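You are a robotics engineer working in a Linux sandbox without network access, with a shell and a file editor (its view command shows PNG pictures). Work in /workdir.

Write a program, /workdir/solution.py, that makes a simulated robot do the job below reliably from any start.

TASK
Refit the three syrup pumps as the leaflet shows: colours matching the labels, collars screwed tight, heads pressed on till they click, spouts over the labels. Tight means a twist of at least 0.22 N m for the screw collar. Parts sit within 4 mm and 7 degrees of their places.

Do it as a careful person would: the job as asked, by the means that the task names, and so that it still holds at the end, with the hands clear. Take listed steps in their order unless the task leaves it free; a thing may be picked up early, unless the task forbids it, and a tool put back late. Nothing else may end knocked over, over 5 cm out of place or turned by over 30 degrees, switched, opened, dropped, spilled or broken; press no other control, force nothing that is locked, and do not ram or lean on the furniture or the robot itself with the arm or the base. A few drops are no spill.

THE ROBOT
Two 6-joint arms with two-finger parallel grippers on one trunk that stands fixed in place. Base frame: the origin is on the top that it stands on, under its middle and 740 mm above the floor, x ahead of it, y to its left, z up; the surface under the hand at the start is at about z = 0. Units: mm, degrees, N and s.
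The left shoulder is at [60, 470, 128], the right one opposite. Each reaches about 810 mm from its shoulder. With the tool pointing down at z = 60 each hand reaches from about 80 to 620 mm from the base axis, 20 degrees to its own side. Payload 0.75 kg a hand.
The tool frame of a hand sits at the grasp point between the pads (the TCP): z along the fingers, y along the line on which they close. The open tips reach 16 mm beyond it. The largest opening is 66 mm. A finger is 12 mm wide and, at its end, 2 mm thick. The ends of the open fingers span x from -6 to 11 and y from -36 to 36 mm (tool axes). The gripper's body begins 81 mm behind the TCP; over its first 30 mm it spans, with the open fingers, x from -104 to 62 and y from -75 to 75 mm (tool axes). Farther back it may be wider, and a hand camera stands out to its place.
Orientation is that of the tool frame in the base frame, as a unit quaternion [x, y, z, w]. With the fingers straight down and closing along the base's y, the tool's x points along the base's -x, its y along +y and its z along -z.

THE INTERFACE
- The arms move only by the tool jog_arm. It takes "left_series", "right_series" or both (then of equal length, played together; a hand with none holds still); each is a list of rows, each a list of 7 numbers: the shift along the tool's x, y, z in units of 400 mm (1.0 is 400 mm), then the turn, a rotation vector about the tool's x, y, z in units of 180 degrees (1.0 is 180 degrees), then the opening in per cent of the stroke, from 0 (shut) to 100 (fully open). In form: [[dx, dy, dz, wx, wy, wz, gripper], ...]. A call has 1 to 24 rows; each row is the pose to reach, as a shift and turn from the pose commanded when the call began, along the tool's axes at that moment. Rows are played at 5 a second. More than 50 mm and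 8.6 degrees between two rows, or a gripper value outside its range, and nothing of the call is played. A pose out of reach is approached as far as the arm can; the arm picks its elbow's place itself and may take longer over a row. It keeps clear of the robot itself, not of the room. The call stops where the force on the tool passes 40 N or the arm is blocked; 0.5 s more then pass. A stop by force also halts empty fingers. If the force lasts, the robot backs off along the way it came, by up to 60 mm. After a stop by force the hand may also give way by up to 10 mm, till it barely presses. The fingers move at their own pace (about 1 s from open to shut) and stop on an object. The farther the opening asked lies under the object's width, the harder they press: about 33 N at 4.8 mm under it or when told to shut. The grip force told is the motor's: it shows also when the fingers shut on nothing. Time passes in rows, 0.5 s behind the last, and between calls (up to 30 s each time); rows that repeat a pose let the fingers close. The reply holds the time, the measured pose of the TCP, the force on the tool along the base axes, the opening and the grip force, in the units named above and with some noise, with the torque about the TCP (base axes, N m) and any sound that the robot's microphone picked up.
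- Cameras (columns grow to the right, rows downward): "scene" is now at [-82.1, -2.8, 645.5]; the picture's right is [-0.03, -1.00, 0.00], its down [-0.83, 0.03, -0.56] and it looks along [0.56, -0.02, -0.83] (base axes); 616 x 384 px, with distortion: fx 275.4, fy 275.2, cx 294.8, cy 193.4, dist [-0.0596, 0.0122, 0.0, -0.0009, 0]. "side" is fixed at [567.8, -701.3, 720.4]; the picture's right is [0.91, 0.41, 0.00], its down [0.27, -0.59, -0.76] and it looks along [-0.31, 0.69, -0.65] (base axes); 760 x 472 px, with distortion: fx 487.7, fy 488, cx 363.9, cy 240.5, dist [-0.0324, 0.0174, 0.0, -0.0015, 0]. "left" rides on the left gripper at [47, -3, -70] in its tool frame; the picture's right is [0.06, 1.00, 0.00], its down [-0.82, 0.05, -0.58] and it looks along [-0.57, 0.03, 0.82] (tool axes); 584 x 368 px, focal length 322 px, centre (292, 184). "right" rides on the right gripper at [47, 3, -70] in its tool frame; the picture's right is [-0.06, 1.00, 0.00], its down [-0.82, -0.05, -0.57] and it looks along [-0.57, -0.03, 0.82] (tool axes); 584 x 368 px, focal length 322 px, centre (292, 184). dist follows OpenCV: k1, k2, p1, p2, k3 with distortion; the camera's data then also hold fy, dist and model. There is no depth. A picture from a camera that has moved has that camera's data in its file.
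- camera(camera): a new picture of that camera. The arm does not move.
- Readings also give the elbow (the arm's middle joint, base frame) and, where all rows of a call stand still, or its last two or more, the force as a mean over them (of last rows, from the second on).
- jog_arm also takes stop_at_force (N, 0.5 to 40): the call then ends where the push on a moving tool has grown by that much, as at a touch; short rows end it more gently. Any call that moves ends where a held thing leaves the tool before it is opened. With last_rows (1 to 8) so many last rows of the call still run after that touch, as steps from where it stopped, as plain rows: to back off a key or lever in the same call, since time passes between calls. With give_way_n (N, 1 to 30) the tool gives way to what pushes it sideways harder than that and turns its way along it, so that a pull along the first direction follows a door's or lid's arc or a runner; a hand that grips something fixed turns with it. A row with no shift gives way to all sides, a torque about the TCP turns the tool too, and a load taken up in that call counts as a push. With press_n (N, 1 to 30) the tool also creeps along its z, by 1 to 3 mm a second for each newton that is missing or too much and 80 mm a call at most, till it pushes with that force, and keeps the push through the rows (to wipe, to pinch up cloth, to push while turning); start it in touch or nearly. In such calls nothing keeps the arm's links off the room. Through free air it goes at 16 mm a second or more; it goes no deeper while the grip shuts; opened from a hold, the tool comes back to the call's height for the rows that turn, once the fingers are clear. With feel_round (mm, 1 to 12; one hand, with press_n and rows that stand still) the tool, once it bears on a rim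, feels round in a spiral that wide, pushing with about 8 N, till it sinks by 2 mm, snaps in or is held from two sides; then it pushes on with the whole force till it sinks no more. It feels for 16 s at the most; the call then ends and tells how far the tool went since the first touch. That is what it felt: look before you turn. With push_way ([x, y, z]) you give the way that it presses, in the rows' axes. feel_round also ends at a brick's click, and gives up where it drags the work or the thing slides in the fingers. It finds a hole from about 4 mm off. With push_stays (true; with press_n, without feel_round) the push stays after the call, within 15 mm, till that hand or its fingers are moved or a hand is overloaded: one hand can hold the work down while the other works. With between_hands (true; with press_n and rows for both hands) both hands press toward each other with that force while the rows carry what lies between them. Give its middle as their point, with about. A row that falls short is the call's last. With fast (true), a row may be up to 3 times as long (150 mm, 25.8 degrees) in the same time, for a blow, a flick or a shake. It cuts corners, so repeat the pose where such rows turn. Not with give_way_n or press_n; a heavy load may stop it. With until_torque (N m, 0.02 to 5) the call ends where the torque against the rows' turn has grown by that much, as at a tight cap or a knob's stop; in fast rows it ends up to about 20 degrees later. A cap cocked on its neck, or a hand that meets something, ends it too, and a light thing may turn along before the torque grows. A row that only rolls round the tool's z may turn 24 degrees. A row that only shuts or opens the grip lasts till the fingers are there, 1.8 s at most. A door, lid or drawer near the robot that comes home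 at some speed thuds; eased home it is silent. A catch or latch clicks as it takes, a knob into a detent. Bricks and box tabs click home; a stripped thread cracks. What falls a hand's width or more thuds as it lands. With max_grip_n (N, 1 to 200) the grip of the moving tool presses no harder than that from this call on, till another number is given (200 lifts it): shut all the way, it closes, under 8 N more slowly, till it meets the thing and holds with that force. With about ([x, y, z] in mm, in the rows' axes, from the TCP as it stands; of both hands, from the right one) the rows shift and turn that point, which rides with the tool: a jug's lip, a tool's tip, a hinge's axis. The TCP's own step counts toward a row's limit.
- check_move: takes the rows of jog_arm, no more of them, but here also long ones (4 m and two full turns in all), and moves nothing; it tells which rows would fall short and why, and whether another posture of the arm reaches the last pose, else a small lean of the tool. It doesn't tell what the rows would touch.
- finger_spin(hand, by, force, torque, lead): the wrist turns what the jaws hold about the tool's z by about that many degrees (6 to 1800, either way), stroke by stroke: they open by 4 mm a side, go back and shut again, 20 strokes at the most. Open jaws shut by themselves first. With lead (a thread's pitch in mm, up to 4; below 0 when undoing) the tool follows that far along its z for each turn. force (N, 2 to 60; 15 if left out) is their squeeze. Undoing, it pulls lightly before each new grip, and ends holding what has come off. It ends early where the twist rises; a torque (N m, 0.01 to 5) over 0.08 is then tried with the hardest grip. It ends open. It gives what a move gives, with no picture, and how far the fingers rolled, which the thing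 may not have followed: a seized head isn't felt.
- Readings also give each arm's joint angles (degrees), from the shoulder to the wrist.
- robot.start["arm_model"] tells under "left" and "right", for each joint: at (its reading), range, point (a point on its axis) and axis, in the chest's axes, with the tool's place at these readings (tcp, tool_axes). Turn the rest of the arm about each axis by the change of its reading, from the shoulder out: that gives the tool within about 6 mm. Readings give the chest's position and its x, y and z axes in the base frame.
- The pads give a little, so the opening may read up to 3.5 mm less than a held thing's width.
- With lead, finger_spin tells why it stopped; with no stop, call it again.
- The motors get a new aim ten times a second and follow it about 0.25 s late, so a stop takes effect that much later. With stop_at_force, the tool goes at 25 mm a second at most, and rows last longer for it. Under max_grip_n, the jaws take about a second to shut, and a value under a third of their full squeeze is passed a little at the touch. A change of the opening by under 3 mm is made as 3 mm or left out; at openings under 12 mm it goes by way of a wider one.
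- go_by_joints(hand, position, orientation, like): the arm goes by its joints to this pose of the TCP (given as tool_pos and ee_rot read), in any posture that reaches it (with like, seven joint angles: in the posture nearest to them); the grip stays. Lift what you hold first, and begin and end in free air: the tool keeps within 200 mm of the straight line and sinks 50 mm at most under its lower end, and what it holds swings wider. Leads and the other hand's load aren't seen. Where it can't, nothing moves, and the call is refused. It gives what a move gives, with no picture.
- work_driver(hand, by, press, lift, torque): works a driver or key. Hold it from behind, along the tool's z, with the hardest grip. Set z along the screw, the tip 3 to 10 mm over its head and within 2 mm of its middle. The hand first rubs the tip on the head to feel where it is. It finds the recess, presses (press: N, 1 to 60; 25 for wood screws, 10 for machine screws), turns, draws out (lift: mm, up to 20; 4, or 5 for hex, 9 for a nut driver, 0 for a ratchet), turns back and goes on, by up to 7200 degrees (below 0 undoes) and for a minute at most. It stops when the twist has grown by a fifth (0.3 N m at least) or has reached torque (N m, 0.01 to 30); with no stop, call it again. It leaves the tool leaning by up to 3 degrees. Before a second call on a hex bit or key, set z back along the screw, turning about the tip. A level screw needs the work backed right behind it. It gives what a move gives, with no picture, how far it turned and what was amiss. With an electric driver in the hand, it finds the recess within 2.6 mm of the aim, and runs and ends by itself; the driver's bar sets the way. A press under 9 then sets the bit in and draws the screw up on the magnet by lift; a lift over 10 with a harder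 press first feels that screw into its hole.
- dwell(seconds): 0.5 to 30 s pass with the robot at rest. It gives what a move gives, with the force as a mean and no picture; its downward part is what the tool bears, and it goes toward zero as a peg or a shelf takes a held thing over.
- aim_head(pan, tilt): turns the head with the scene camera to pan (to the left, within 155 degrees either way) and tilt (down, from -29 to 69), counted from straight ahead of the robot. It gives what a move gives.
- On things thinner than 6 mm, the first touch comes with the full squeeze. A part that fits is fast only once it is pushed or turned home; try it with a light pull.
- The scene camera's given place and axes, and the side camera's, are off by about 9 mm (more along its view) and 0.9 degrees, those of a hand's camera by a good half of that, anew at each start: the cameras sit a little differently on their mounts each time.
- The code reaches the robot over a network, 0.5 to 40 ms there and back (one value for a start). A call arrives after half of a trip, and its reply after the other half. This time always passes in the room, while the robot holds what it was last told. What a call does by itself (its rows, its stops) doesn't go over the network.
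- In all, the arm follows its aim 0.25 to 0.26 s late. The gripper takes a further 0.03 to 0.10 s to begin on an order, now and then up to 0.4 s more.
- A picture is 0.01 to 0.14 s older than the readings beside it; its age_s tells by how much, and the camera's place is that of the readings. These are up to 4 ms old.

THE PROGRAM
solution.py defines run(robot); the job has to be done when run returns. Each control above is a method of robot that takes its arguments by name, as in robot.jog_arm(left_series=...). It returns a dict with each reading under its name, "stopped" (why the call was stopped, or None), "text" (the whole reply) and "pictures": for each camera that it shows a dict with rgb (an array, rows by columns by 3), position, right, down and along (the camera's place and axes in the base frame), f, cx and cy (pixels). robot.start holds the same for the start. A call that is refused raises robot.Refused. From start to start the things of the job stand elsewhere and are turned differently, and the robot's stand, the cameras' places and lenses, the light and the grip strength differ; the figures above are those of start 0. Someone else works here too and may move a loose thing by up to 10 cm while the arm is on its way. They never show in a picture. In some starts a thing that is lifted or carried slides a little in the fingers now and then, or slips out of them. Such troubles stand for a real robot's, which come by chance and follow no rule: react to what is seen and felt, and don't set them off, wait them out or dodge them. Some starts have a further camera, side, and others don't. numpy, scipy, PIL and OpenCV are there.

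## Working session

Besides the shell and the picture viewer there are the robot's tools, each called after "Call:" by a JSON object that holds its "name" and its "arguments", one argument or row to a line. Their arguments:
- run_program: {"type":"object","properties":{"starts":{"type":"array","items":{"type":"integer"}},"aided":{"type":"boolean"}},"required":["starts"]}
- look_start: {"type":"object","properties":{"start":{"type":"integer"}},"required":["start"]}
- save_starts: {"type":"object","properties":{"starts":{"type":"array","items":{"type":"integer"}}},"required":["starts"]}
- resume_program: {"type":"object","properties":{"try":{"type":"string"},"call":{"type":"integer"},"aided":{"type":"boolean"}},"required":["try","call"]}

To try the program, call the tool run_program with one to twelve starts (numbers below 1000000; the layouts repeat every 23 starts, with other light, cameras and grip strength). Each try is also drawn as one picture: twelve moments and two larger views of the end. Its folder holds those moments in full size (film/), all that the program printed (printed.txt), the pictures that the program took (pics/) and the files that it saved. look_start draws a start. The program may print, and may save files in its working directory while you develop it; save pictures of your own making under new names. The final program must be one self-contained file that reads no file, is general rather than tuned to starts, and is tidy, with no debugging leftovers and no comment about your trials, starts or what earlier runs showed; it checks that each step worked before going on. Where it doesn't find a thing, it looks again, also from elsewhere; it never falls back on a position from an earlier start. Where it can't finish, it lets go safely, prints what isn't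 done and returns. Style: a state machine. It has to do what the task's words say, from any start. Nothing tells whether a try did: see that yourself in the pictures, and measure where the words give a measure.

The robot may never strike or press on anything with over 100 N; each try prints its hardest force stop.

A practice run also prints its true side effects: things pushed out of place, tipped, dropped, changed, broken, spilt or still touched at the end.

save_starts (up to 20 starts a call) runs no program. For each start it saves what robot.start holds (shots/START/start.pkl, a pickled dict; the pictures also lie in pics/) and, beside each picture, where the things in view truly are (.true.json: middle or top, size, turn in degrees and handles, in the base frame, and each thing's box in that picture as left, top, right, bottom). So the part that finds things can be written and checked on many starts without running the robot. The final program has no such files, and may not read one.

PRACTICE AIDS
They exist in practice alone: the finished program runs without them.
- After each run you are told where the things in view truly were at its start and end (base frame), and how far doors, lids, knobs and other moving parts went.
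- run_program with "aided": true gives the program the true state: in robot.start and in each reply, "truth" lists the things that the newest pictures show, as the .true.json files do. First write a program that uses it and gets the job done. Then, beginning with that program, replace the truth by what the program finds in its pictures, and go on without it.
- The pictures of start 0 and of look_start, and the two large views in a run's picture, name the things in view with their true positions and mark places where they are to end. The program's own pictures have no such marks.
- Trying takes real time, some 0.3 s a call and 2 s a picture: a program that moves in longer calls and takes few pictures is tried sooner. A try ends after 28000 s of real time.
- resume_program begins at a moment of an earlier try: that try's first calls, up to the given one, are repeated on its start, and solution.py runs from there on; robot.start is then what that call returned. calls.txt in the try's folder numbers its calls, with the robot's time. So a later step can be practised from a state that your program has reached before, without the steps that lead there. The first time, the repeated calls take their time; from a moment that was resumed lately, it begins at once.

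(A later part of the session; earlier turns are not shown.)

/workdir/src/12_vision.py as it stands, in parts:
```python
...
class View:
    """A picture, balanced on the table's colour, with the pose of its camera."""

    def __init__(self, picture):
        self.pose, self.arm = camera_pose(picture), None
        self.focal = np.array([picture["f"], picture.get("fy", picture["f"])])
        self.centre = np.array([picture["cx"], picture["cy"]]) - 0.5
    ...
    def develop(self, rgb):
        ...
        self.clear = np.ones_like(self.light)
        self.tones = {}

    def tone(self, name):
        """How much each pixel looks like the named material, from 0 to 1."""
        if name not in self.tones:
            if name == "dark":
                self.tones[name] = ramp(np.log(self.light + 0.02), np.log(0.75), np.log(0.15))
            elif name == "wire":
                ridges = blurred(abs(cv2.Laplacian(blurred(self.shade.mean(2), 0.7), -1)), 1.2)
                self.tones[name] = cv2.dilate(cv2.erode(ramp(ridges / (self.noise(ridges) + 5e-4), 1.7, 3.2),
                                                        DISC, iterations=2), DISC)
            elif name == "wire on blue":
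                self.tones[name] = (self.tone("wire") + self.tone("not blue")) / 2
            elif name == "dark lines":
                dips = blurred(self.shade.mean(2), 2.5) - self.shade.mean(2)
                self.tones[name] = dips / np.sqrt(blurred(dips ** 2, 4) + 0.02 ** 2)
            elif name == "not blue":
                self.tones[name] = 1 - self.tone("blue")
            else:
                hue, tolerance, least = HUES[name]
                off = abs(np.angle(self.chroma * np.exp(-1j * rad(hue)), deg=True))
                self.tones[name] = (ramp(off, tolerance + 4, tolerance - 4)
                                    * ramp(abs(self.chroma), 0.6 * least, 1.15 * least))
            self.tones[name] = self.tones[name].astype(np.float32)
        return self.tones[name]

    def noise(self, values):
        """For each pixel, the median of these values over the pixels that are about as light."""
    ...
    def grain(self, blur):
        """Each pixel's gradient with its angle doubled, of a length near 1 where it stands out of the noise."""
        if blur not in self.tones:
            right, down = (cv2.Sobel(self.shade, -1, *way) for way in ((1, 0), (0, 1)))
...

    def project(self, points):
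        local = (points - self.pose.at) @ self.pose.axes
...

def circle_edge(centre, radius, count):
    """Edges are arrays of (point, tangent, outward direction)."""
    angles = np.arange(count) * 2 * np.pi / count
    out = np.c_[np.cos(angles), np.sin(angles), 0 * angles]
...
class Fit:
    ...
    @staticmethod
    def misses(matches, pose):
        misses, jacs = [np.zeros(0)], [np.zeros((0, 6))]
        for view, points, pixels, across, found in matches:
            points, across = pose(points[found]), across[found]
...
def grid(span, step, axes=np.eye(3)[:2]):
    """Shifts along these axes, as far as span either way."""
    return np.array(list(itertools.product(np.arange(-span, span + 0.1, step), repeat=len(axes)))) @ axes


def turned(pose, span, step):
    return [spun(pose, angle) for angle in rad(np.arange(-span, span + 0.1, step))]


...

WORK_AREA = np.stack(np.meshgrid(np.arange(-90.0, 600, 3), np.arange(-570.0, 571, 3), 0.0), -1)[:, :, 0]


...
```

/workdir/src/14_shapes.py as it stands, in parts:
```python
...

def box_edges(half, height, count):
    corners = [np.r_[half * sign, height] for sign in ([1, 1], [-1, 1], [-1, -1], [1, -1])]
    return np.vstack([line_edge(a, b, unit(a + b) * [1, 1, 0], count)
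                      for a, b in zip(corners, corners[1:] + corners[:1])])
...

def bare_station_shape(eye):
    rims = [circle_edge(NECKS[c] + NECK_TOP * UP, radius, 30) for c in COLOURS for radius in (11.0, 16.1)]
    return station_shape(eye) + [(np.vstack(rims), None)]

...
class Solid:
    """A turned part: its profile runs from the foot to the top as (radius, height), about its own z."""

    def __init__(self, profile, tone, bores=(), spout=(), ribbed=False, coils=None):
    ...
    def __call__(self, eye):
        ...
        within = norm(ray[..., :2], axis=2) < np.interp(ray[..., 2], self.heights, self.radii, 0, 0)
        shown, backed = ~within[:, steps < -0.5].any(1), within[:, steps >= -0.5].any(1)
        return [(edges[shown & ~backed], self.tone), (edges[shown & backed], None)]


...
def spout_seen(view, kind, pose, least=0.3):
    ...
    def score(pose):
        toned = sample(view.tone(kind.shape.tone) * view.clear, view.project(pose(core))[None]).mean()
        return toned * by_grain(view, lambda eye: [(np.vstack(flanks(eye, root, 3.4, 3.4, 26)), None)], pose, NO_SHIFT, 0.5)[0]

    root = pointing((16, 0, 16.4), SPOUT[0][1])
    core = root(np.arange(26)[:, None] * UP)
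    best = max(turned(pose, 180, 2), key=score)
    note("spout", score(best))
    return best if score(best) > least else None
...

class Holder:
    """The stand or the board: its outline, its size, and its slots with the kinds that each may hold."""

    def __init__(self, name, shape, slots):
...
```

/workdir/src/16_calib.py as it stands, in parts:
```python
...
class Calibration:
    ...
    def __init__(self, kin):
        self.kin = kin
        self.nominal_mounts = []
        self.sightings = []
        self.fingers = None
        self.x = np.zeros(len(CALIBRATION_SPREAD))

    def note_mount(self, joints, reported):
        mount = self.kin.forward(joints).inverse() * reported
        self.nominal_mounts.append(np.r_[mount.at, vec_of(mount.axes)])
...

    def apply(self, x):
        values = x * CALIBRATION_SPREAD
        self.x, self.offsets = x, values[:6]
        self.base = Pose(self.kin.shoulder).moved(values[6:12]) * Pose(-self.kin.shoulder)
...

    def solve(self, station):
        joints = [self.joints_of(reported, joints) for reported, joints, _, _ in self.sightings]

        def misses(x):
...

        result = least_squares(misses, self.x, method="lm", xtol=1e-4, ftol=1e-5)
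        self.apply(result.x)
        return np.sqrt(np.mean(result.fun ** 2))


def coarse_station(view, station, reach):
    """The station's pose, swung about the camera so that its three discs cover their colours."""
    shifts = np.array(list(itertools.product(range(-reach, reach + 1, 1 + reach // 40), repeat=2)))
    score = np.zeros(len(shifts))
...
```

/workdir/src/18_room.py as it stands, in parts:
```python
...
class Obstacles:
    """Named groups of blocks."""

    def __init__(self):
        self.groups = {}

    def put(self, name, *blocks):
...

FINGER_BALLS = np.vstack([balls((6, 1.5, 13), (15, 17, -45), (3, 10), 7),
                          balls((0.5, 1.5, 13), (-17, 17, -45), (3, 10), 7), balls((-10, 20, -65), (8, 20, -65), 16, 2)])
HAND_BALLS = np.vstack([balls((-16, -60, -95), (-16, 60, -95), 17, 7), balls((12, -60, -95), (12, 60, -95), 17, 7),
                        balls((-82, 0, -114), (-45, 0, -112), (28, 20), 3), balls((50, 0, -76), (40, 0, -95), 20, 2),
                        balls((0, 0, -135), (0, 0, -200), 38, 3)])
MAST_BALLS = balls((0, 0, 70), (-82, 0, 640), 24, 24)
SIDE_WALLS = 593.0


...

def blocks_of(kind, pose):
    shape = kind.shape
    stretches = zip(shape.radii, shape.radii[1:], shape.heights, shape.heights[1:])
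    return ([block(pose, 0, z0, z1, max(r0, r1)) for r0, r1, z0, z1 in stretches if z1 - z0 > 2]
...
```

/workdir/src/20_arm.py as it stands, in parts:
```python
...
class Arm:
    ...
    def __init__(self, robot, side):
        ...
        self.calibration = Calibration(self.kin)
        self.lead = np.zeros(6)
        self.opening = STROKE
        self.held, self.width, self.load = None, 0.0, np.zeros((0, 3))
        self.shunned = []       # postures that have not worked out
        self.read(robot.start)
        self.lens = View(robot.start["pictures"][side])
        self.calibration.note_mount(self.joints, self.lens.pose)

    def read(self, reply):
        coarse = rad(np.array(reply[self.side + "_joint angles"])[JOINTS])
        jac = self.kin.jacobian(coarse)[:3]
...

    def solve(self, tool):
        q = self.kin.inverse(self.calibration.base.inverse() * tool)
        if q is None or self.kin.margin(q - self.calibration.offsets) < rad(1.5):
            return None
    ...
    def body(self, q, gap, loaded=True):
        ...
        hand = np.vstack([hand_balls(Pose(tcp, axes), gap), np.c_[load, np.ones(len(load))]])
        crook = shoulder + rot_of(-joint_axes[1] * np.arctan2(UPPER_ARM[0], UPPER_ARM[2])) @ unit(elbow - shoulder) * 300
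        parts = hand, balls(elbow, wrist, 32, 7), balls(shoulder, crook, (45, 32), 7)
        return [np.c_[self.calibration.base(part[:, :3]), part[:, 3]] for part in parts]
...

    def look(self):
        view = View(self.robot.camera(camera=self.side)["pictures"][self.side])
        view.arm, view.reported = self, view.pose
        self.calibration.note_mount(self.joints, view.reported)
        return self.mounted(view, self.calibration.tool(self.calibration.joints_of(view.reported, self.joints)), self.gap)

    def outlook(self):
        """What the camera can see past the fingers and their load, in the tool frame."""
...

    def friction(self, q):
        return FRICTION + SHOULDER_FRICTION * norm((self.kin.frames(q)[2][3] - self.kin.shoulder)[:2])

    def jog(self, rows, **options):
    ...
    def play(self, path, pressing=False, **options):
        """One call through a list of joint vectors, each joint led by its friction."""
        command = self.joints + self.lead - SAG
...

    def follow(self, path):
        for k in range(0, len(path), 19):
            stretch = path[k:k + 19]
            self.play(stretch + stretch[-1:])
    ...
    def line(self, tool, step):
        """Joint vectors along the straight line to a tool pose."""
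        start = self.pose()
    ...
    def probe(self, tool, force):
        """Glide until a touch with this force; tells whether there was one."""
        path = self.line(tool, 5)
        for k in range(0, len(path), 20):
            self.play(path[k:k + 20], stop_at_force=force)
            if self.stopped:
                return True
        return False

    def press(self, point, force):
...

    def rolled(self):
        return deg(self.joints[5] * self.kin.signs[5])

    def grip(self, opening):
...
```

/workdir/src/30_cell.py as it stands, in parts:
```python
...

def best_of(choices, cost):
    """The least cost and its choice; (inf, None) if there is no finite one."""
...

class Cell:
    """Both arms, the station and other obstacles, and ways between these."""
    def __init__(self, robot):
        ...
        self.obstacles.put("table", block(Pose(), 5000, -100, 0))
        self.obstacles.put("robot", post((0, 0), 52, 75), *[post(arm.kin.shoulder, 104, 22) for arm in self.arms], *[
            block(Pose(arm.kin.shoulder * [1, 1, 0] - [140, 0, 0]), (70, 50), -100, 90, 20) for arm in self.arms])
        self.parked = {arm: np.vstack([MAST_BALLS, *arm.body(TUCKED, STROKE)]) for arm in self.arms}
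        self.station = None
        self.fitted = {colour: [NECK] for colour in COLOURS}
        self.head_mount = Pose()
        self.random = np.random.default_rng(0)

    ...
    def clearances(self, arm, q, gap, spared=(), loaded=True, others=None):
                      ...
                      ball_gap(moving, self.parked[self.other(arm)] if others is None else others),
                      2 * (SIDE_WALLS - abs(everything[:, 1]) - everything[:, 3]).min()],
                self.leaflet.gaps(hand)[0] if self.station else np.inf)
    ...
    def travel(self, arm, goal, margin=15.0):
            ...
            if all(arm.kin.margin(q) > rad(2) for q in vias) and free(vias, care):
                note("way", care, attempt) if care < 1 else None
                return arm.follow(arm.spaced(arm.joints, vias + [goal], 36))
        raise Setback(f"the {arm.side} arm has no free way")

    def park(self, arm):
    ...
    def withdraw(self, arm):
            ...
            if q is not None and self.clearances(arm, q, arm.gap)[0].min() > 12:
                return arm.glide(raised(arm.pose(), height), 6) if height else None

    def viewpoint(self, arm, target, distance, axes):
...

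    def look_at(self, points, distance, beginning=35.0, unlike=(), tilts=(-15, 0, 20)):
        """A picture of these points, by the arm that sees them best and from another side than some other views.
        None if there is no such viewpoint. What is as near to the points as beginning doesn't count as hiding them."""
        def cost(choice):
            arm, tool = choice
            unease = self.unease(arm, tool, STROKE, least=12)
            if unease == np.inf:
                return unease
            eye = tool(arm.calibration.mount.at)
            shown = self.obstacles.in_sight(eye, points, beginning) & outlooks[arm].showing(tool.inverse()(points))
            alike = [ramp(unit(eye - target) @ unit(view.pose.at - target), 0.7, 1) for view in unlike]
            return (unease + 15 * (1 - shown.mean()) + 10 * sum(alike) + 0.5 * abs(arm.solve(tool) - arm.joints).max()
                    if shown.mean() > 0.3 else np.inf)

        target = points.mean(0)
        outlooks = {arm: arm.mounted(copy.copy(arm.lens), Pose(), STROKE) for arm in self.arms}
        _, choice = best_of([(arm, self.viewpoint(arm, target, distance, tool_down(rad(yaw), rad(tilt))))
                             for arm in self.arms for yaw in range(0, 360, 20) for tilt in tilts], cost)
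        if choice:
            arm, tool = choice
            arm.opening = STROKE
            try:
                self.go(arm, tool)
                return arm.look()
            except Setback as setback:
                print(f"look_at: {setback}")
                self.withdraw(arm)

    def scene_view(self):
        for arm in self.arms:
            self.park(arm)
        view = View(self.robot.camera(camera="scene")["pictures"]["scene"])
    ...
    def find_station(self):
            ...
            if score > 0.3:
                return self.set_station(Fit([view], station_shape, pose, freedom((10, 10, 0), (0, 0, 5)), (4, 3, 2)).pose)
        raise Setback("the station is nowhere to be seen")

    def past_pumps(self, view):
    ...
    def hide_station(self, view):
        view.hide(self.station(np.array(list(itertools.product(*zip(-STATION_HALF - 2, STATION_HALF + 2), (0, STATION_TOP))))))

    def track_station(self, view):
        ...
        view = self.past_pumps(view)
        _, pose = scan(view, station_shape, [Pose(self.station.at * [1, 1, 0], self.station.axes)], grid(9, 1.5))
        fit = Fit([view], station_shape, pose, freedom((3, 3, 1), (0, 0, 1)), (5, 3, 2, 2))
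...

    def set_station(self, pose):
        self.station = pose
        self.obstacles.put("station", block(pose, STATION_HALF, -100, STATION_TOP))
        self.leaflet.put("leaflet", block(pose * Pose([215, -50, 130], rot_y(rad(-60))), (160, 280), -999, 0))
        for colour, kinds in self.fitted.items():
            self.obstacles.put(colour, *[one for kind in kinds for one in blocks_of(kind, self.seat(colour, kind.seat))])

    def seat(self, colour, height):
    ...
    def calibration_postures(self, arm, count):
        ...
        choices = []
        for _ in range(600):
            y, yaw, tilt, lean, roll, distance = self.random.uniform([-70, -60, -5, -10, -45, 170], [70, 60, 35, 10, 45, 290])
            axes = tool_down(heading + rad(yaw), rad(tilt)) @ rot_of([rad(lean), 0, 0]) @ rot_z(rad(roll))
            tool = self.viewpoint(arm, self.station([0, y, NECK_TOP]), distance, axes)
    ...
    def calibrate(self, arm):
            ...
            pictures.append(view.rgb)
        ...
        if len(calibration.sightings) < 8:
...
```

View /workdir/runs/027_start68/film.png

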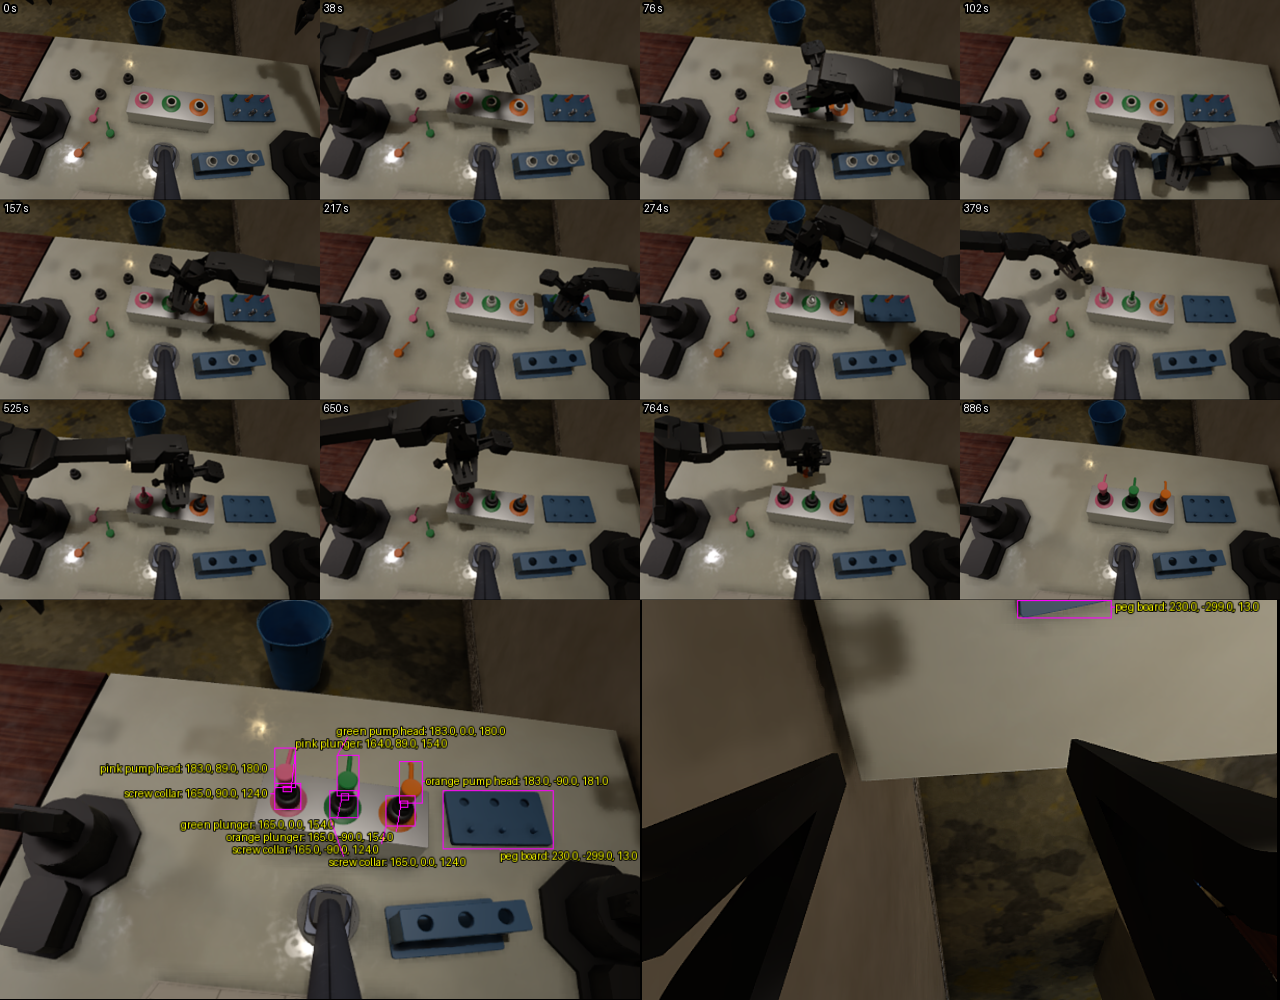

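View /workdir/runs/028_start77/film.png

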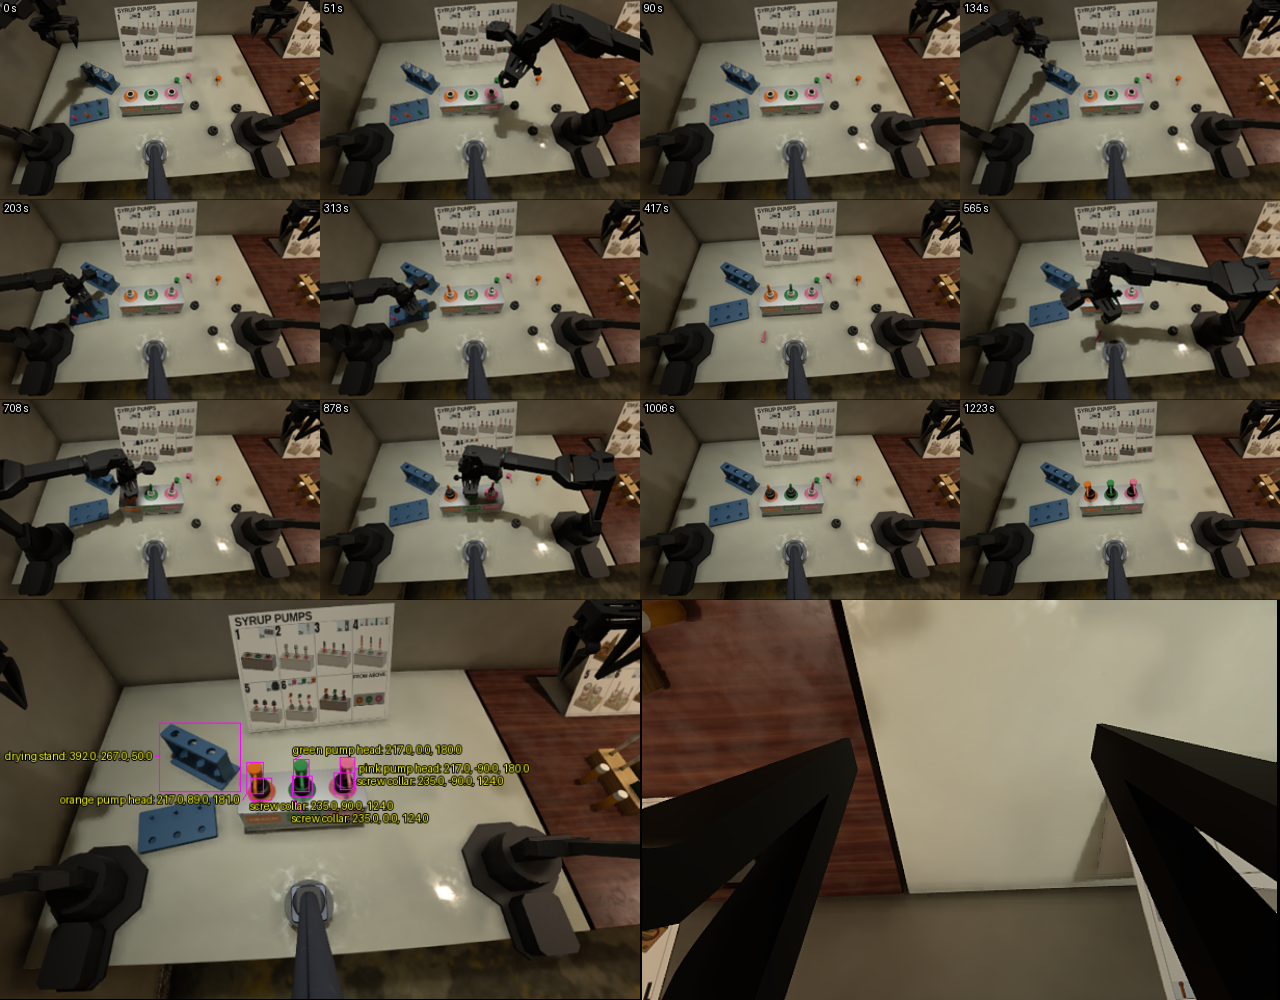

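```bash
cd /workdir && cp -r src old/src_028 && cat dev/ed.py && python3 -c "import pyflakes" ; python3 -c "import pycodestyle"; python3 --version; awk 'length>120 {print FILENAME": "FNR": "length}' src/*.py; grep -n "note(" src/*.py | wc -l; grep -n "\.force\b" src/*.py; sed -n 268,276p src/34_stock.py
```

```text
def sub(f,a,b):
    f='/workdir/src/'+f if '/' not in f else f
    s=open(f).read(); assert s.count(a)==1,(f,s.count(a),a); open(f,'w').write(s.replace(a,b))
def between(f,a,b,new):
    f='/workdir/src/'+f if '/' not in f else f
    s=open(f).read(); assert s.count(a)==1,(f,s.count(a),a); i=s.index(a); j=s.index(b,i+1) if b else len(s); open(f,'w').write(s[:i]+new+s[j:])
K,V,S,C,R,A,L,T,P,M='10_kin.py 12_vision.py 14_shapes.py 16_calib.py 18_room.py 20_arm.py 30_cell.py 34_stock.py 40_plan.py 50_machine.py'.split()
Python 3.13.15
src/12_vision.py: 85: 133
src/14_shapes.py: 195: 127
src/18_room.py: 58: 121
src/20_arm.py: 58: 121
src/20_arm.py: 72: 122
src/30_cell.py: 158: 122
src/30_cell.py: 176: 127
src/30_cell.py: 193: 121
src/30_cell.py: 204: 126
src/30_cell.py: 233: 126
src/34_stock.py: 74: 121
src/34_stock.py: 123: 124
src/34_stock.py: 252: 122
src/34_stock.py: 265: 123
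src/34_stock.py: 267: 121
src/34_stock.py: 290: 121
src/34_stock.py: 295: 132
src/34_stock.py: 308: 124
src/40_plan.py: 14: 121
src/40_plan.py: 55: 126
src/40_plan.py: 82: 122
src/40_plan.py: 111: 124
src/40_plan.py: 116: 122
src/40_plan.py: 131: 126
src/40_plan.py: 150: 127
src/50_machine.py: 128: 124
src/50_machine.py: 236: 122
src/50_machine.py: 251: 127
src/50_machine.py: 494: 123
src/50_machine.py: 522: 126
31
src/20_arm.py:40:        self.force = np.array(reply[self.side + "_wrist_force"])
src/50_machine.py:278:            note("stroke", turned_by, arm.gap, arm.pose()(PAD * UP) - cell.seat(self.colour, 0).at, arm.force)
src/50_machine.py:283:                note("turned", arm.rolled(), arm.force, arm.twist, arm.stopped)
src/50_machine.py:424:        note("gripped", arm.gap, arm.force)
src/50_machine.py:471:            note("in", height, off, arm.force, arm.stopped and "STOP")
src/50_machine.py:483:            note("in", off, arm.force, arm.stopped and "STOP")
        return [place for score, place in sorted(finds, key=first, reverse=True) if score > kind.least - 0.06]

    def inspect(self, kind, place):
        """Look closely at a place from several sides; tells whether a part of this kind is there, and records it."""
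        views, score, thing = [], 0.0, None
        while len(views) < 3:
            view = self.cell.look_at(place + grid(10, 10) + 12 * UP, 150, 15, views)
            if not view:
                breakTraceback (most recent call last):
  File "<string>", line 1, in <module>
    import pyflakes
ModuleNotFoundError: No module named 'pyflakes'
Traceback (most recent call last):
  File "<string>", line 1, in <module>
    import pycodestyle
ModuleNotFoundError: No module named 'pycodestyle'
```

```bash
cd /workdir && cat > src/10_kin.py <<'E'
"""Refit three syrup pumps: first the barrels, then the springs, the plungers, the collars and the heads.

The arms' readings are some degrees off, so each arm begins by calibrating itself on the station with its camera.
Things are found by laying their known outlines over the pictures. The job itself is the state machine Refit, at the
end of this file:

    prepare -> choose -> approach -> pick -> carry -> insert -> release -> check -> choose ... -> finish

    search                           finds a part for choose, if none is known
    present, take_over, set_down     get a fallen or awkward part into a grasp that suits carry
    screw, press_top, turn_spout     follow check, if it finds that a collar or a head needs them
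    recover, give_up                 follow a step that has failed, and too many such steps

Lengths are in mm and forces in N. Angles are in radians, or in degrees where they stand as plain numbers.
"""
import copy
import itertools

import cv2
import numpy as np
from scipy.optimize import least_squares
from scipy.spatial.distance import cdist
from scipy.spatial.transform import Rotation

rad, deg, norm = np.radians, np.degrees, np.linalg.norm
UP = np.array([0.0, 0.0, 1.0])


def first(pair):
    return pair[0]


def best_of(choices, cost):
    """The least cost and its choice; (inf, None) if there is no finite one."""
    return min([(np.inf, None)] + [(cost(choice), choice) for choice in choices], key=first)


def summed(costs):
    """The sum of costs that are worked out one by one, up to the first infinite one."""
    total = 0.0
    for cost in costs:
        total += cost
        if total == np.inf:
            break
    return total


# ---------------------------------------------------------------- geometry and kinematics

def rot_z(angle):
    c, s = np.cos(angle), np.sin(angle)
    return np.array([[c, -s, 0], [s, c, 0], [0, 0, 1]])


def rot_y(angle):
    c, s = np.cos(angle), np.sin(angle)
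    return np.array([[c, 0, s], [0, 1, 0], [-s, 0, c]])


def rot_of(vector):
    return cv2.Rodrigues(np.array(vector, float))[0]


def vec_of(matrix):
    return Rotation.from_matrix(matrix).as_rotvec()


def unit(vectors):
    return vectors / np.maximum(norm(vectors, axis=-1, keepdims=True), 1e-9)


def square_to(way):
    """Two directions that are square to a way and to each other."""
    return np.linalg.svd(way[None])[2][1:]


def wrap(angle):
    return (angle + np.pi) % (2 * np.pi) - np.pi


def bearing(way):
    return np.arctan2(way[1], way[0])


def tool_down(yaw, tilt=0.0):
    """Tool axes with the camera facing along yaw and the fingers leaning that way by tilt."""
    return rot_z(yaw) @ rot_y(np.pi - tilt)


class Pose:
    """A place and axes. Poses are chained with *, and calling one carries points out of its frame.
    A twist is a shift and a rotation vector, in one array of six."""

    def __init__(self, at=(0, 0, 0), axes=np.eye(3)):
        self.at, self.axes = np.array(at, float), axes

    def __mul__(self, other):
        return Pose(self(other.at), self.axes @ other.axes)

    def __call__(self, points):
        return self.at + np.asarray(points) @ self.axes.T

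    def inverse(self):
        return Pose(-self.axes.T @ self.at, self.axes.T)

    def moved(self, twist):
        """Shifted and turned about its own origin, along the outer axes."""
        return Pose(self.at + twist[:3], rot_of(twist[3:]) @ self.axes)

    def twist_to(self, other):
        return np.r_[other.at - self.at, vec_of(other.axes @ self.axes.T)]


def raised(pose, height):
    return Pose(pose.at + height * UP, pose.axes)


def grounded(pose):
    return Pose(pose.at * [1, 1, 0], pose.axes)


def backed(tool, length):
    return tool * Pose([0, 0, -length])


def spun(pose, angle):
    return pose * Pose(axes=rot_z(angle))


UPPER_ARM = np.array([59.55, 0.0, 300.0])
CROOK = np.arctan2(UPPER_ARM[0], UPPER_ARM[2])
FOREARM = 300.0
HAND = 199.8
JOINTS = [0, 1, 3, 4, 5, 6]     # of the seven readings, those that move


class Kinematics:
    """Closed-form model of one arm, with the wrist bent the usual way. A posture q holds its six joint angles."""

    def __init__(self, start, side):
        model = start["arm_model"][side]
        self.shoulder = np.array(model["point"][1]) + np.round(start["chest position"])
        mirror = np.sign(model["axis"][0][2])
        self.signs = np.array([mirror, 1, 1, mirror, 1, mirror])
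        self.limits = rad(np.array(model["range"])[JOINTS])
        self.limits[2, 0] = CROOK
        self.limits[4, 0] = rad(12)
        self.limits[5] = rad([-172, 172])

    def frames(self, q):
        """TCP, tool axes, and a point on each joint's axis with that axis."""
        q = q * self.signs
        r1 = rot_z(q[0])
        r2 = r1 @ rot_y(q[1])
        r3 = r2 @ rot_y(q[2])
        r4 = r3 @ rot_z(q[3])
        tool = r4 @ rot_y(q[4]) @ rot_z(q[5])
        elbow = self.shoulder + r2 @ UPPER_ARM
        wrist = elbow + r3[:, 2] * FOREARM
        points = np.array([self.shoulder, self.shoulder, elbow, wrist, wrist, wrist])
        axes = np.array([UP, r1[:, 1], r1[:, 1], r3[:, 2], r4[:, 1], tool[:, 2]])
        return wrist + tool[:, 2] * HAND, tool, points, axes * self.signs[:, None]

    def forward(self, q):
        return Pose(*self.frames(q)[:2])

    def jacobian(self, q, point=np.zeros(3)):
        tcp, tool, points, axes = self.frames(q)
        return np.vstack([np.cross(axes, tcp + tool @ point - points).T, axes.T])

    def inverse(self, tool):
        """The posture for a tool pose, whatever the joints' limits; None if it is too far away."""
        wrist, upper = tool.at - tool.axes[:, 2] * HAND - self.shoulder, norm(UPPER_ARM)
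        cosine = (wrist @ wrist - upper ** 2 - FOREARM ** 2) / (2 * upper * FOREARM)
        if abs(cosine) > 1:
            return None
        bend = np.arccos(cosine)
        swing = bearing(wrist)
        lift = (np.arctan2(norm(wrist[:2]), wrist[2]) - CROOK
                - np.arctan2(FOREARM * np.sin(bend), upper + FOREARM * cosine))
        m = (rot_z(swing) @ rot_y(lift + bend + CROOK)).T @ tool.axes
        return self.signs * [swing, lift, bend + CROOK, np.arctan2(m[1, 2], m[0, 2]),
                             np.arccos(np.clip(m[2, 2], -1, 1)), np.arctan2(m[2, 1], -m[2, 0])]

    def margin(self, q):
        """How far a posture is from the nearest joint limit."""
        return min((q - self.limits[:, 0]).min(), (self.limits[:, 1] - q).min())
E
cd dev && cat > e35.py <<'E'
from ed import *
# ---- vision
sub(V,'''    """A picture, balanced on the table's colour, with the pose of its camera."""

    def __init__(self, picture):
        self.pose, self.arm = camera_pose(picture), None
''','''    """A picture, balanced on the table's colour, with the pose of its camera and a mask of what is clear to see.
    That of a hand's camera also has its arm and the tool's pose."""

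    def __init__(self, picture, arm=None):
        self.reported = self.pose = camera_pose(picture)
        self.arm, self.tool = arm, None
''')
between(V,'''    def tone(self, name):''','''    def noise(self''','''    def tone(self, name):
        """How much each pixel looks like the named material, from 0 to 1."""
        if name not in self.tones:
            self.tones[name] = self.toned(name).astype(np.float32)
        return self.tones[name]

    def toned(self, name):
        if name == "dark":
            return ramp(np.log(self.light + 0.02), np.log(0.75), np.log(0.15))
        if name == "dark lines":
            dips = blurred(self.shade.mean(2), 2.5) - self.shade.mean(2)
            return dips / np.sqrt(blurred(dips ** 2, 4) + 0.02 ** 2)
        if name == "wire":
            ridges = blurred(abs(cv2.Laplacian(blurred(self.shade.mean(2), 0.7), -1)), 1.2)
            ridged = ramp(ridges / (self.noise(ridges) + 5e-4), 1.7, 3.2)
            return cv2.dilate(cv2.erode(ridged, DISC, iterations=2), DISC)
        if name == "wire on blue":
            return (self.tone("wire") + self.tone("not blue")) / 2
        if name == "not blue":
            return 1 - self.tone("blue")
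        hue, tolerance, least = HUES[name]
        off = abs(np.angle(self.chroma * np.exp(-1j * rad(hue)), deg=True))
        return ramp(off, tolerance + 4, tolerance - 4) * ramp(abs(self.chroma), 0.6 * least, 1.15 * least)

''')
sub(V,'''        self.tones = {}
''','''        self.tones, self.grains = {}, {}
''')
between(V,'''        if blur not in self.tones:''','''    def project(''','''        if blur not in self.grains:
            right, down = (cv2.Sobel(self.shade, -1, *way) for way in ((1, 0), (0, 1)))
            squares = right ** 2 - down ** 2, 2 * right * down, right ** 2 + down ** 2
            squares = np.dstack([np.sum(square, 2) for square in squares])
            floor = (5 * self.noise(squares[..., 2]) + 1e-3) / (1 + blur) ** 2
            squares = blurred(squares, blur) if blur else squares
            self.grains[blur] = (squares[..., :2] / (squares[..., 2] + floor)[..., None]).astype(np.float32)
        return self.grains[blur]

''')
sub(V,'''def circle_edge(centre, radius, count):
    """Edges are arrays of (point, tangent, outward direction)."""
''','''# Edges are arrays of (point, tangent, outward direction). A shape is called with the place of the eye in its own
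# frame, and returns the edges that show from there, in groups, each with the tone that lies inside it or with None.

def circle_edge(centre, radius, count):
''')
sub(V,'''    def misses(matches, pose):
''','''    def misses(matches, pose):
        """How many pixels each edge point lies off its match, and how that changes with a twist of the pose."""
''')
sub(V,'''def turned(pose, span, step):
''','''def turned(pose, span, step):
    """The pose spun in steps, as far as span either way."""
''')
sub(V,'''WORK_AREA = np.stack(np.meshgrid(np.arange(-90.0, 600, 3), np.arange(-570.0, 571, 3), 0.0), -1)[:, :, 0]
''','''WORK_AREA = np.stack(np.meshgrid(np.arange(-90.0, 600, 3), np.arange(-570.0, 571, 3), 0.0), -1)[:, :, 0]
''')
# ---- shapes
sub(S,'''    """A turned part: its profile runs from the foot to the top as (radius, height), about its own z."""
''','''    """The shape of a round part: its profile runs from the foot to the top as (radius, height), about its own z.
    Bores are further circles, a spout is made of rods (from, to, radius), and skin holds points all over it."""
''')
sub(S,'''        shown, backed = ~within[:, steps < -0.5].any(1), within[:, steps >= -0.5].any(1)
        return [(edges[shown & ~backed], self.tone), (edges[shown & backed], None)]
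''','''        shown, inner = ~within[:, steps < -0.5].any(1), within[:, steps >= -0.5].any(1)
        return [(edges[shown & ~inner], self.tone), (edges[shown & inner], None)]
''')
sub(S,'''        toned = sample(view.tone(kind.shape.tone) * view.clear, view.project(pose(core))[None]).mean()
        return toned * by_grain(view, lambda eye: [(np.vstack(flanks(eye, root, 3.4, 3.4, 26)), None)], pose, NO_SHIFT, 0.5)[0]

''','''        toned = sample(view.tone(kind.shape.tone) * view.clear, view.project(pose(core))[None]).mean()
        return toned * by_grain(view, rod, pose, NO_SHIFT, 0.5)[0]

    def rod(eye):
        return [(np.vstack(flanks(eye, root, 3.4, 3.4, 26)), None)]

''')
sub(S,'''def bare_station_shape(eye):
''','''def bare_station_shape(eye):
    """The station while its necks are still empty."""
''')
sub(S,'''def box_edges(half, height, count):
''','''def box_edges(half, height, count):
    """The rim of a level rectangle."""
''')
sub(S,'''class Holder:
    """The stand or the board: its outline, its size, and its slots with the kinds that each may hold."""
''','''class Holder:
    """The stand or the board: its shape, and its slots with the kinds that each may hold."""
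''')
# ---- calibration
sub(C,'''        self.nominal_mounts = []
        self.sightings = []
        self.fingers = None
        self.x = np.zeros(len(CALIBRATION_SPREAD))

    def note_mount(self, joints, reported):
''','''        self.nominal_mounts, self.sightings, self.fingers = [], [], None
        self.nominal = Pose()
        self.apply(np.zeros(len(CALIBRATION_SPREAD)))

    def add_mount(self, joints, reported):
        """Learn from a picture's reported pose where on the hand the robot takes its camera to be."""
''')
sub(C,'''    def apply(self, x):
''','''    def apply(self, x):
        """Take on a set of corrections, given in units of their spreads."""
''')
sub(C,'''    def solve(self, station):
''','''    def solve(self, station):
        """Find the corrections that best explain all sightings of the station and of the fingers."""
''')
sub(C,'''        result = least_squares(misses, self.x, method="lm", xtol=1e-4, ftol=1e-5)
        self.apply(result.x)
        return np.sqrt(np.mean(result.fun ** 2))
''','''        self.apply(least_squares(misses, self.x, method="lm", xtol=1e-4, ftol=1e-5).x)
''')
# ---- room
sub(R,'''FINGER_BALLS = np.vstack([balls((6, 1.5, 13), (15, 17, -45), (3, 10), 7),
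                          balls((0.5, 1.5, 13), (-17, 17, -45), (3, 10), 7), balls((-10, 20, -65), (8, 20, -65), 16, 2)])
''','''FINGER_BALLS = np.vstack([balls((6, 1.5, 13), (15, 17, -45), (3, 10), 7),
                          balls((0.5, 1.5, 13), (-17, 17, -45), (3, 10), 7),
                          balls((-10, 20, -65), (8, 20, -65), 16, 2)])
''')
sub(R,'''SIDE_WALLS = 593.0
''','''HALF_ROOM = 593.0       # the arms keep within this to either side
''')
sub(R,'''    """Named groups of blocks."""

    def __init__(self):
        self.groups = {}
''','''    """Named groups of blocks."""

    def __init__(self):
        self.groups, self.blocks, self.names = {}, None, []
''')
sub(R,'''def blocks_of(kind, pose):
''','''def blocks_of(kind, pose):
    """A part as an obstacle."""
''')
# ---- arm
sub(A,'''        self.lead = np.zeros(6)
        self.opening = STROKE
        self.held, self.width, self.load = None, 0.0, np.zeros((0, 3))
        self.shunned = []       # postures that have not worked out
        self.read(robot.start)
        self.lens = View(robot.start["pictures"][side])
        self.calibration.note_mount(self.joints, self.lens.pose)

    def read(self, reply):
''','''        self.lead = np.zeros(6)         # how far the joints' command is ahead of them
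        self.opening = STROKE           # what the fingers are told with the next move
        self.width = 0.0                # of the part on which they last shut
        self.held = None                # its pose in the tool frame, while they hold it
        self.load = np.zeros((0, 3))    # and points all over it
        self.shunned = []               # postures that have not worked out
        self.read(robot.start)
        self.lens = View(robot.start["pictures"][side])
        self.calibration.add_mount(self.joints, self.lens.pose)

    def read(self, reply):
        """Take the readings from a reply; the tool's place refines the rounded joint angles."""
''')
sub(A,'''        self.force = np.array(reply[self.side + "_wrist_force"])
''','')
sub(A,'''    def solve(self, tool):
''','''    def solve(self, tool):
        """The posture for a tool pose; None if it is out of reach."""
''')
sub(A,'''        crook = shoulder + rot_of(-joint_axes[1] * np.arctan2(UPPER_ARM[0], UPPER_ARM[2])) @ unit(elbow - shoulder) * 300
''','''        crook = shoulder + rot_of(-joint_axes[1] * CROOK) @ unit(elbow - shoulder) * UPPER_ARM[2]
''')
between(A,'''    def look(self):''','''    def outlook(''','''    def look(self):
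        view, calibration = View(self.robot.camera(camera=self.side)["pictures"][self.side], self), self.calibration
        calibration.add_mount(self.joints, view.reported)
        return self.mounted(view, calibration.tool(calibration.joints_of(view.reported, self.joints)), self.gap)

''')
sub(A,'''    def friction(self, q):
''','''    def friction(self, q):
        """How far each joint trails its command in a posture."""
''')
sub(A,'''        """One call through a list of joint vectors, each joint led by its friction."""''','''        """One call through a list of postures, each joint led by its friction."""''')
sub(A,'''    def follow(self, path):
''','''    def follow(self, path):
        """Go through a list of postures, and see that the arm gets there with its load."""
''')
sub(A,'''        """Joint vectors along the straight line to a tool pose."""''','''        """Postures along the straight line to a tool pose."""''')
sub(A,'''        """Glide until a touch with this force; tells whether there was one."""
        path = self.line(tool, 5)
        for k in range(0, len(path), 20):
            self.play(path[k:k + 20], stop_at_force=force)
            if self.stopped:
                return True
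        return False
''','''        """Glide, but only until a touch with this force."""
        path = self.line(tool, 5)
        for k in range(0, len(path), 20):
            self.play(path[k:k + 20], stop_at_force=force)
            if self.stopped:
                return
''')
sub(A,'''    def rolled(self):
''','''    def rolled(self):
        """The wrist's roll in degrees, which grows as a collar is screwed down."""
''')
# ---- cell
between(L,'''def best_of(''','''class Cell:''','')
sub(L,'''        self.obstacles.put("robot", post((0, 0), 52, 75), *[post(arm.kin.shoulder, 104, 22) for arm in self.arms], *[
            block(Pose(arm.kin.shoulder * [1, 1, 0] - [140, 0, 0]), (70, 50), -100, 90, 20) for arm in self.arms])
''','''        self.obstacles.put("mast", post((0, 0), 52, 75))
        for arm in self.arms:
            foot = arm.kin.shoulder * [1, 1, 0]
            self.obstacles.put(arm.side, post(foot, 104, 22), block(Pose(foot - [140, 0, 0]), (70, 50), -100, 90, 20))
''')
sub(L,'''        self.head_mount = Pose()
''','''        self.head_mount = Pose()        # corrects the head camera's reported pose
''')
sub(L,"SIDE_WALLS","HALF_ROOM")
sub(L,'''                note("way", care, attempt) if care < 1 else None
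                return arm.follow(arm.spaced(arm.joints, vias + [goal], 36))
''','''                arm.follow(arm.spaced(arm.joints, vias + [goal], 36))
                return
''')
sub(L,'''                return arm.glide(raised(arm.pose(), height), 6) if height else None
''','''                if height:
                    arm.glide(raised(arm.pose(), height), 6)
                return
''')
between(L,'''    def look_at(self''','''    def scene_view(''','''    def look_at(self, points, distance, beginning=35.0, unlike=(), tilts=(-15, 0, 20)):
        """A picture of these points, by the arm that sees them best and from another side than some other views;
        None if it can't be had. What is nearer to the points than beginning doesn't count as hiding them."""
        def cost(choice):
            arm, tool = choice
            unease = self.unease(arm, tool, STROKE, least=12)
            if unease == np.inf:
                return unease
            eye = tool(arm.calibration.mount.at)
            shown = self.obstacles.in_sight(eye, points, beginning) & outlooks[arm].showing(tool.inverse()(points))
            alike = [ramp(unit(eye - target) @ unit(view.pose.at - target), 0.7, 1) for view in unlike]
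            return (unease + 15 * (1 - shown.mean()) + 10 * sum(alike) + 0.5 * abs(arm.solve(tool) - arm.joints).max()
                    if shown.mean() > 0.3 else np.inf)

        target = points.mean(0)
        outlooks = {arm: arm.mounted(copy.copy(arm.lens), Pose(), STROKE) for arm in self.arms}
        _, choice = best_of([(arm, self.viewpoint(arm, target, distance, tool_down(rad(yaw), rad(tilt))))
                             for arm in self.arms for yaw in range(0, 360, 20) for tilt in tilts], cost)
        if not choice:
            return None
        arm, tool = choice
        arm.opening = STROKE
        try:
            self.go(arm, tool)
        except Setback as setback:
            print(f"look_at: {setback}")
            self.withdraw(arm)
            return None
        return arm.look()

''')
sub(L,'''    def scene_view(self):
''','''    def scene_view(self):
        """A picture from the head, with both arms out of its way."""
''')
sub(L,'''                return self.set_station(Fit([view], station_shape, pose, freedom((10, 10, 0), (0, 0, 5)), (4, 3, 2)).pose)
''','''                self.set_station(Fit([view], station_shape, pose, freedom((10, 10, 0), (0, 0, 5)), (4, 3, 2)).pose)
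                return
''')
sub(L,'''        view.hide(self.station(np.array(list(itertools.product(*zip(-STATION_HALF - 2, STATION_HALF + 2), (0, STATION_TOP))))))
''','''        corners = itertools.product(*zip(-STATION_HALF - 2, STATION_HALF + 2), (0, STATION_TOP))
        view.hide(self.station(list(corners)))
''')
sub(L,"[Pose(self.station.at * [1, 1, 0], self.station.axes)]","[grounded(self.station)]")
sub(L,'''    def set_station(self, pose):
''','''    def set_station(self, pose):
        """Record the station's pose, and with it the obstacles on it and the room behind it for the leaflet."""
''')
sub(L,'''            self.obstacles.put(colour, *[one for kind in kinds for one in blocks_of(kind, self.seat(colour, kind.seat))])
''','''            parts = [blocks_of(kind, self.seat(colour, kind.seat)) for kind in kinds]
            self.obstacles.put(colour, *itertools.chain(*parts))
''')
sub(L,'''        for _ in range(600):
            y, yaw, tilt, lean, roll, distance = self.random.uniform([-70, -60, -5, -10, -45, 170], [70, 60, 35, 10, 45, 290])
''','''        least, most = (-70, -60, -5, -10, -45, 170), (70, 60, 35, 10, 45, 290)
        for y, yaw, tilt, lean, roll, distance in self.random.uniform(least, most, (600, 6)):
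''')
sub(L,'''            fit = Fit([view], bare_station_shape, coarse_station(view, self.station, 90), freedom(30, 8), (12, 8, 5, 3, 2, 2))
''','''            guess = coarse_station(view, self.station, 90)
            fit = Fit([view], bare_station_shape, guess, freedom(30, 8), (12, 8, 5, 3, 2, 2))
''')
sub(L,'''        view.develop(np.quantile(pictures, 0.7, axis=0))
''','''        view.develop(np.quantile(pictures, 0.7, axis=0))      # only the fingers are the same in all pictures
''')
sub(L,'''        rest = calibration.solve(self.station)
        note("calibrated", arm.side, len(calibration.sightings), fit.quality, rest, deg(calibration.offsets))
''','''        calibration.solve(self.station)
        note("calibrated", arm.side, len(calibration.sightings), fit.quality, deg(calibration.offsets))
''')
# ---- stock
sub(T,'''    sideways, slide''','''    sideways, slide''')
sub(T,'''    shifts = np.array(list(itertools.product(np.arange(-3, 3.1, 0.5), sideways, np.arange(-slide, slide + 0.1, 0.7))))
''','''    shifts = combined(np.arange(-3, 3.1, 0.5), sideways, np.arange(-slide, slide + 0.1, 0.7))
''')
sub(T,'''        """The things that may be taken next. The stand's middle barrel comes last: an end one would tip the light stand."""
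''','''        """The things that may be taken next. The stand's middle barrel comes last, to keep the light stand down."""
''')
sub(T,'''    def add(self, thing):
''','''    def add(self, thing):
        """Record a thing, instead of what was seen at its place before."""
''')
sub(T,'''    def doubts(self, place):
''','''    def doubts(self, place):
        """How often a part has seemed to be at a place, and wasn't."""
''')
sub(T,'''    def empty(self, holder):
''','''    def empty(self, holder):
        """Forget what a holder holds."""
''')
sub(T,'''        _, pose = scan(view, holder.shape, turned(pose, span / 2, span / 4), shifts, tolls=0.005 * norm(shifts, axis=1))
''','''        guesses = turned(pose, span / 2, span / 4)
        _, pose = scan(view, holder.shape, guesses, shifts, tolls=0.005 * norm(shifts, axis=1))
''')
sub(T,"self.put_holder(holder, Pose(fit.pose.at * [1, 1, 0], fit.pose.axes))","self.put_holder(holder, grounded(fit.pose))")
sub(T,"Thing(kind, Pose(pose.at * [1, 1, 0], pose.axes) * Pose(place), holder)","Thing(kind, grounded(pose) * Pose(place), holder)")
sub(T,'''    def take_in_holders(self, view):
''','''    def take_in_holders(self, view):
        """Share out the blue patches of a view between the stand and the board."""
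''')
sub(T,'''    def take_in_slots(self, view, holder, pose):
''','''    def take_in_slots(self, view, holder, pose):
        """See what stands in each slot of a holder; a row with a plunger in it has no springs."""
''')
sub(T,'''    def take_in_loose(self, view, kind):
''','''    def take_in_loose(self, view, kind):
        """Look for the collars, or for a head, standing on the open table."""
''')
between(T,'''        for _, thing in sorted(finds, key=first)[-3 if''','''    def past_things''','''        if finds and kind is not COLLAR:
            for old in self.of(kind):
                self.drop(old)
        for _, thing in sorted(finds, key=first)[-3 if kind is COLLAR else -1:]:
            self.add(thing)

''')
between(T,'''        view, finds = self.past_things(view), []''','''    def inspect(''','''        view, finds, tone = self.past_things(view), [], kind.shape.tone
        toned = cv2.dilate(view.tone(tone) * view.clear, DISC, iterations=3) if tone else view.clear
        for level in (STATION_TOP, 0.0):
            for tile in table_places(TILE) + level * UP:
                shifts = grid(TILE / 2, 2.5)
                points = tile + shifts + 10 * UP
                shifts = shifts[view.showing(points) & (sample(toned, view.project(points)[:, None])[:, 0] > 0.5)
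                                & (norm(points - view.pose.at, axis=1) < NEAR)]
                shifts = shifts[self.ground(tile + shifts) == level] if len(shifts) else shifts
                if len(shifts) < 8:
                    continue
                guesses = [Pose(tile) * pose for rest in kind.rests for pose in rest]
                score, pose = scan([view], kind.shape, guesses, shifts, likeness)
                if score > 0.2:
                    score, thing = fitted_astray([view], kind, pose)
                    place = thing.middle() * [1, 1, 0] + level * UP
                    finds.append((score - 0.15 * self.doubts(place), place))
            self.cell.hide_station(view)
        note("hints", kind.name, [(round(score, 2), place.round()) for score, place in sorted(finds, key=first)[:-4:-1]])
        return [place for score, place in sorted(finds, key=first, reverse=True) if score > kind.least - 0.06]

''')
sub(T,'''        """Ever more views in which a kind of part may be found: from the head, of its holder, and of the whole table."""
''','''        """Ever more views in which a kind of part may be found: from the head, of its holder, of the whole table."""
''')
sub(T,'''                view = cell.look_at(pose(np.array([(x, y, holder.top + 10) for (x, y, _), _ in holder.slots])), distance, 35, views)
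''','''                slots = pose([(x, y, holder.top + 10) for (x, y, _), _ in holder.slots])
                view = cell.look_at(slots, distance, 35, views)
''')
sub(T,'''                seen = cell.obstacles.in_sight(view.pose.at, unseen, 10) & (norm(unseen - view.pose.at, axis=1) < NEAR - 50)
''','''                seen = cell.obstacles.in_sight(view.pose.at, unseen, 10)
                seen &= norm(unseen - view.pose.at, axis=1) < NEAR - 50
''')
sub(T,'''    return np.array([[x, y, 0.0] for x in np.arange(-60, 580, step) for y in np.arange(-560, 561, step)])''','''    return combined(np.arange(-60, 580, step), np.arange(-560, 561, step), [0.0])''')
sub(T,'''    def fit(self, views, guess, reaches=(4, 3, 2)):
''','''    def fit(self, views, guess, reaches=(4, 3, 2)):
        """Fit it to some views: in all directions if it is astray, and upright otherwise."""
''')
sub(T,'''        return [self.pose, over] if self.kind is SPRING and self.astray else [self.pose]
''','''        return [self.pose, over] if self.kind is SPRING and self.astray else [self.pose]
''')
sub(K,'''def summed(costs):''','''def combined(*ranges):
    """A table of all combinations of values from these ranges."""
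    return np.array(list(itertools.product(*ranges)))


def summed(costs):''')
sub(V,"np.array(list(itertools.product(np.arange(-span, span + 0.1, step), repeat=len(axes)))) @ axes","combined(*[np.arange(-span, span + 0.1, step)] * len(axes)) @ axes")
sub(C,"np.array(list(itertools.product(range(-reach, reach + 1, 1 + reach // 40), repeat=2)))","grid(reach, 1 + reach // 40, np.eye(2))")
sub(L,'''        corners = itertools.product(*zip(-STATION_HALF - 2, STATION_HALF + 2), (0, STATION_TOP))
        view.hide(self.station(list(corners)))
''','''        view.hide(self.station(combined(*zip(-STATION_HALF - 2, STATION_HALF + 2), (0, STATION_TOP))))
''')
E
python3 e35.py
```

```text
(no output)
```

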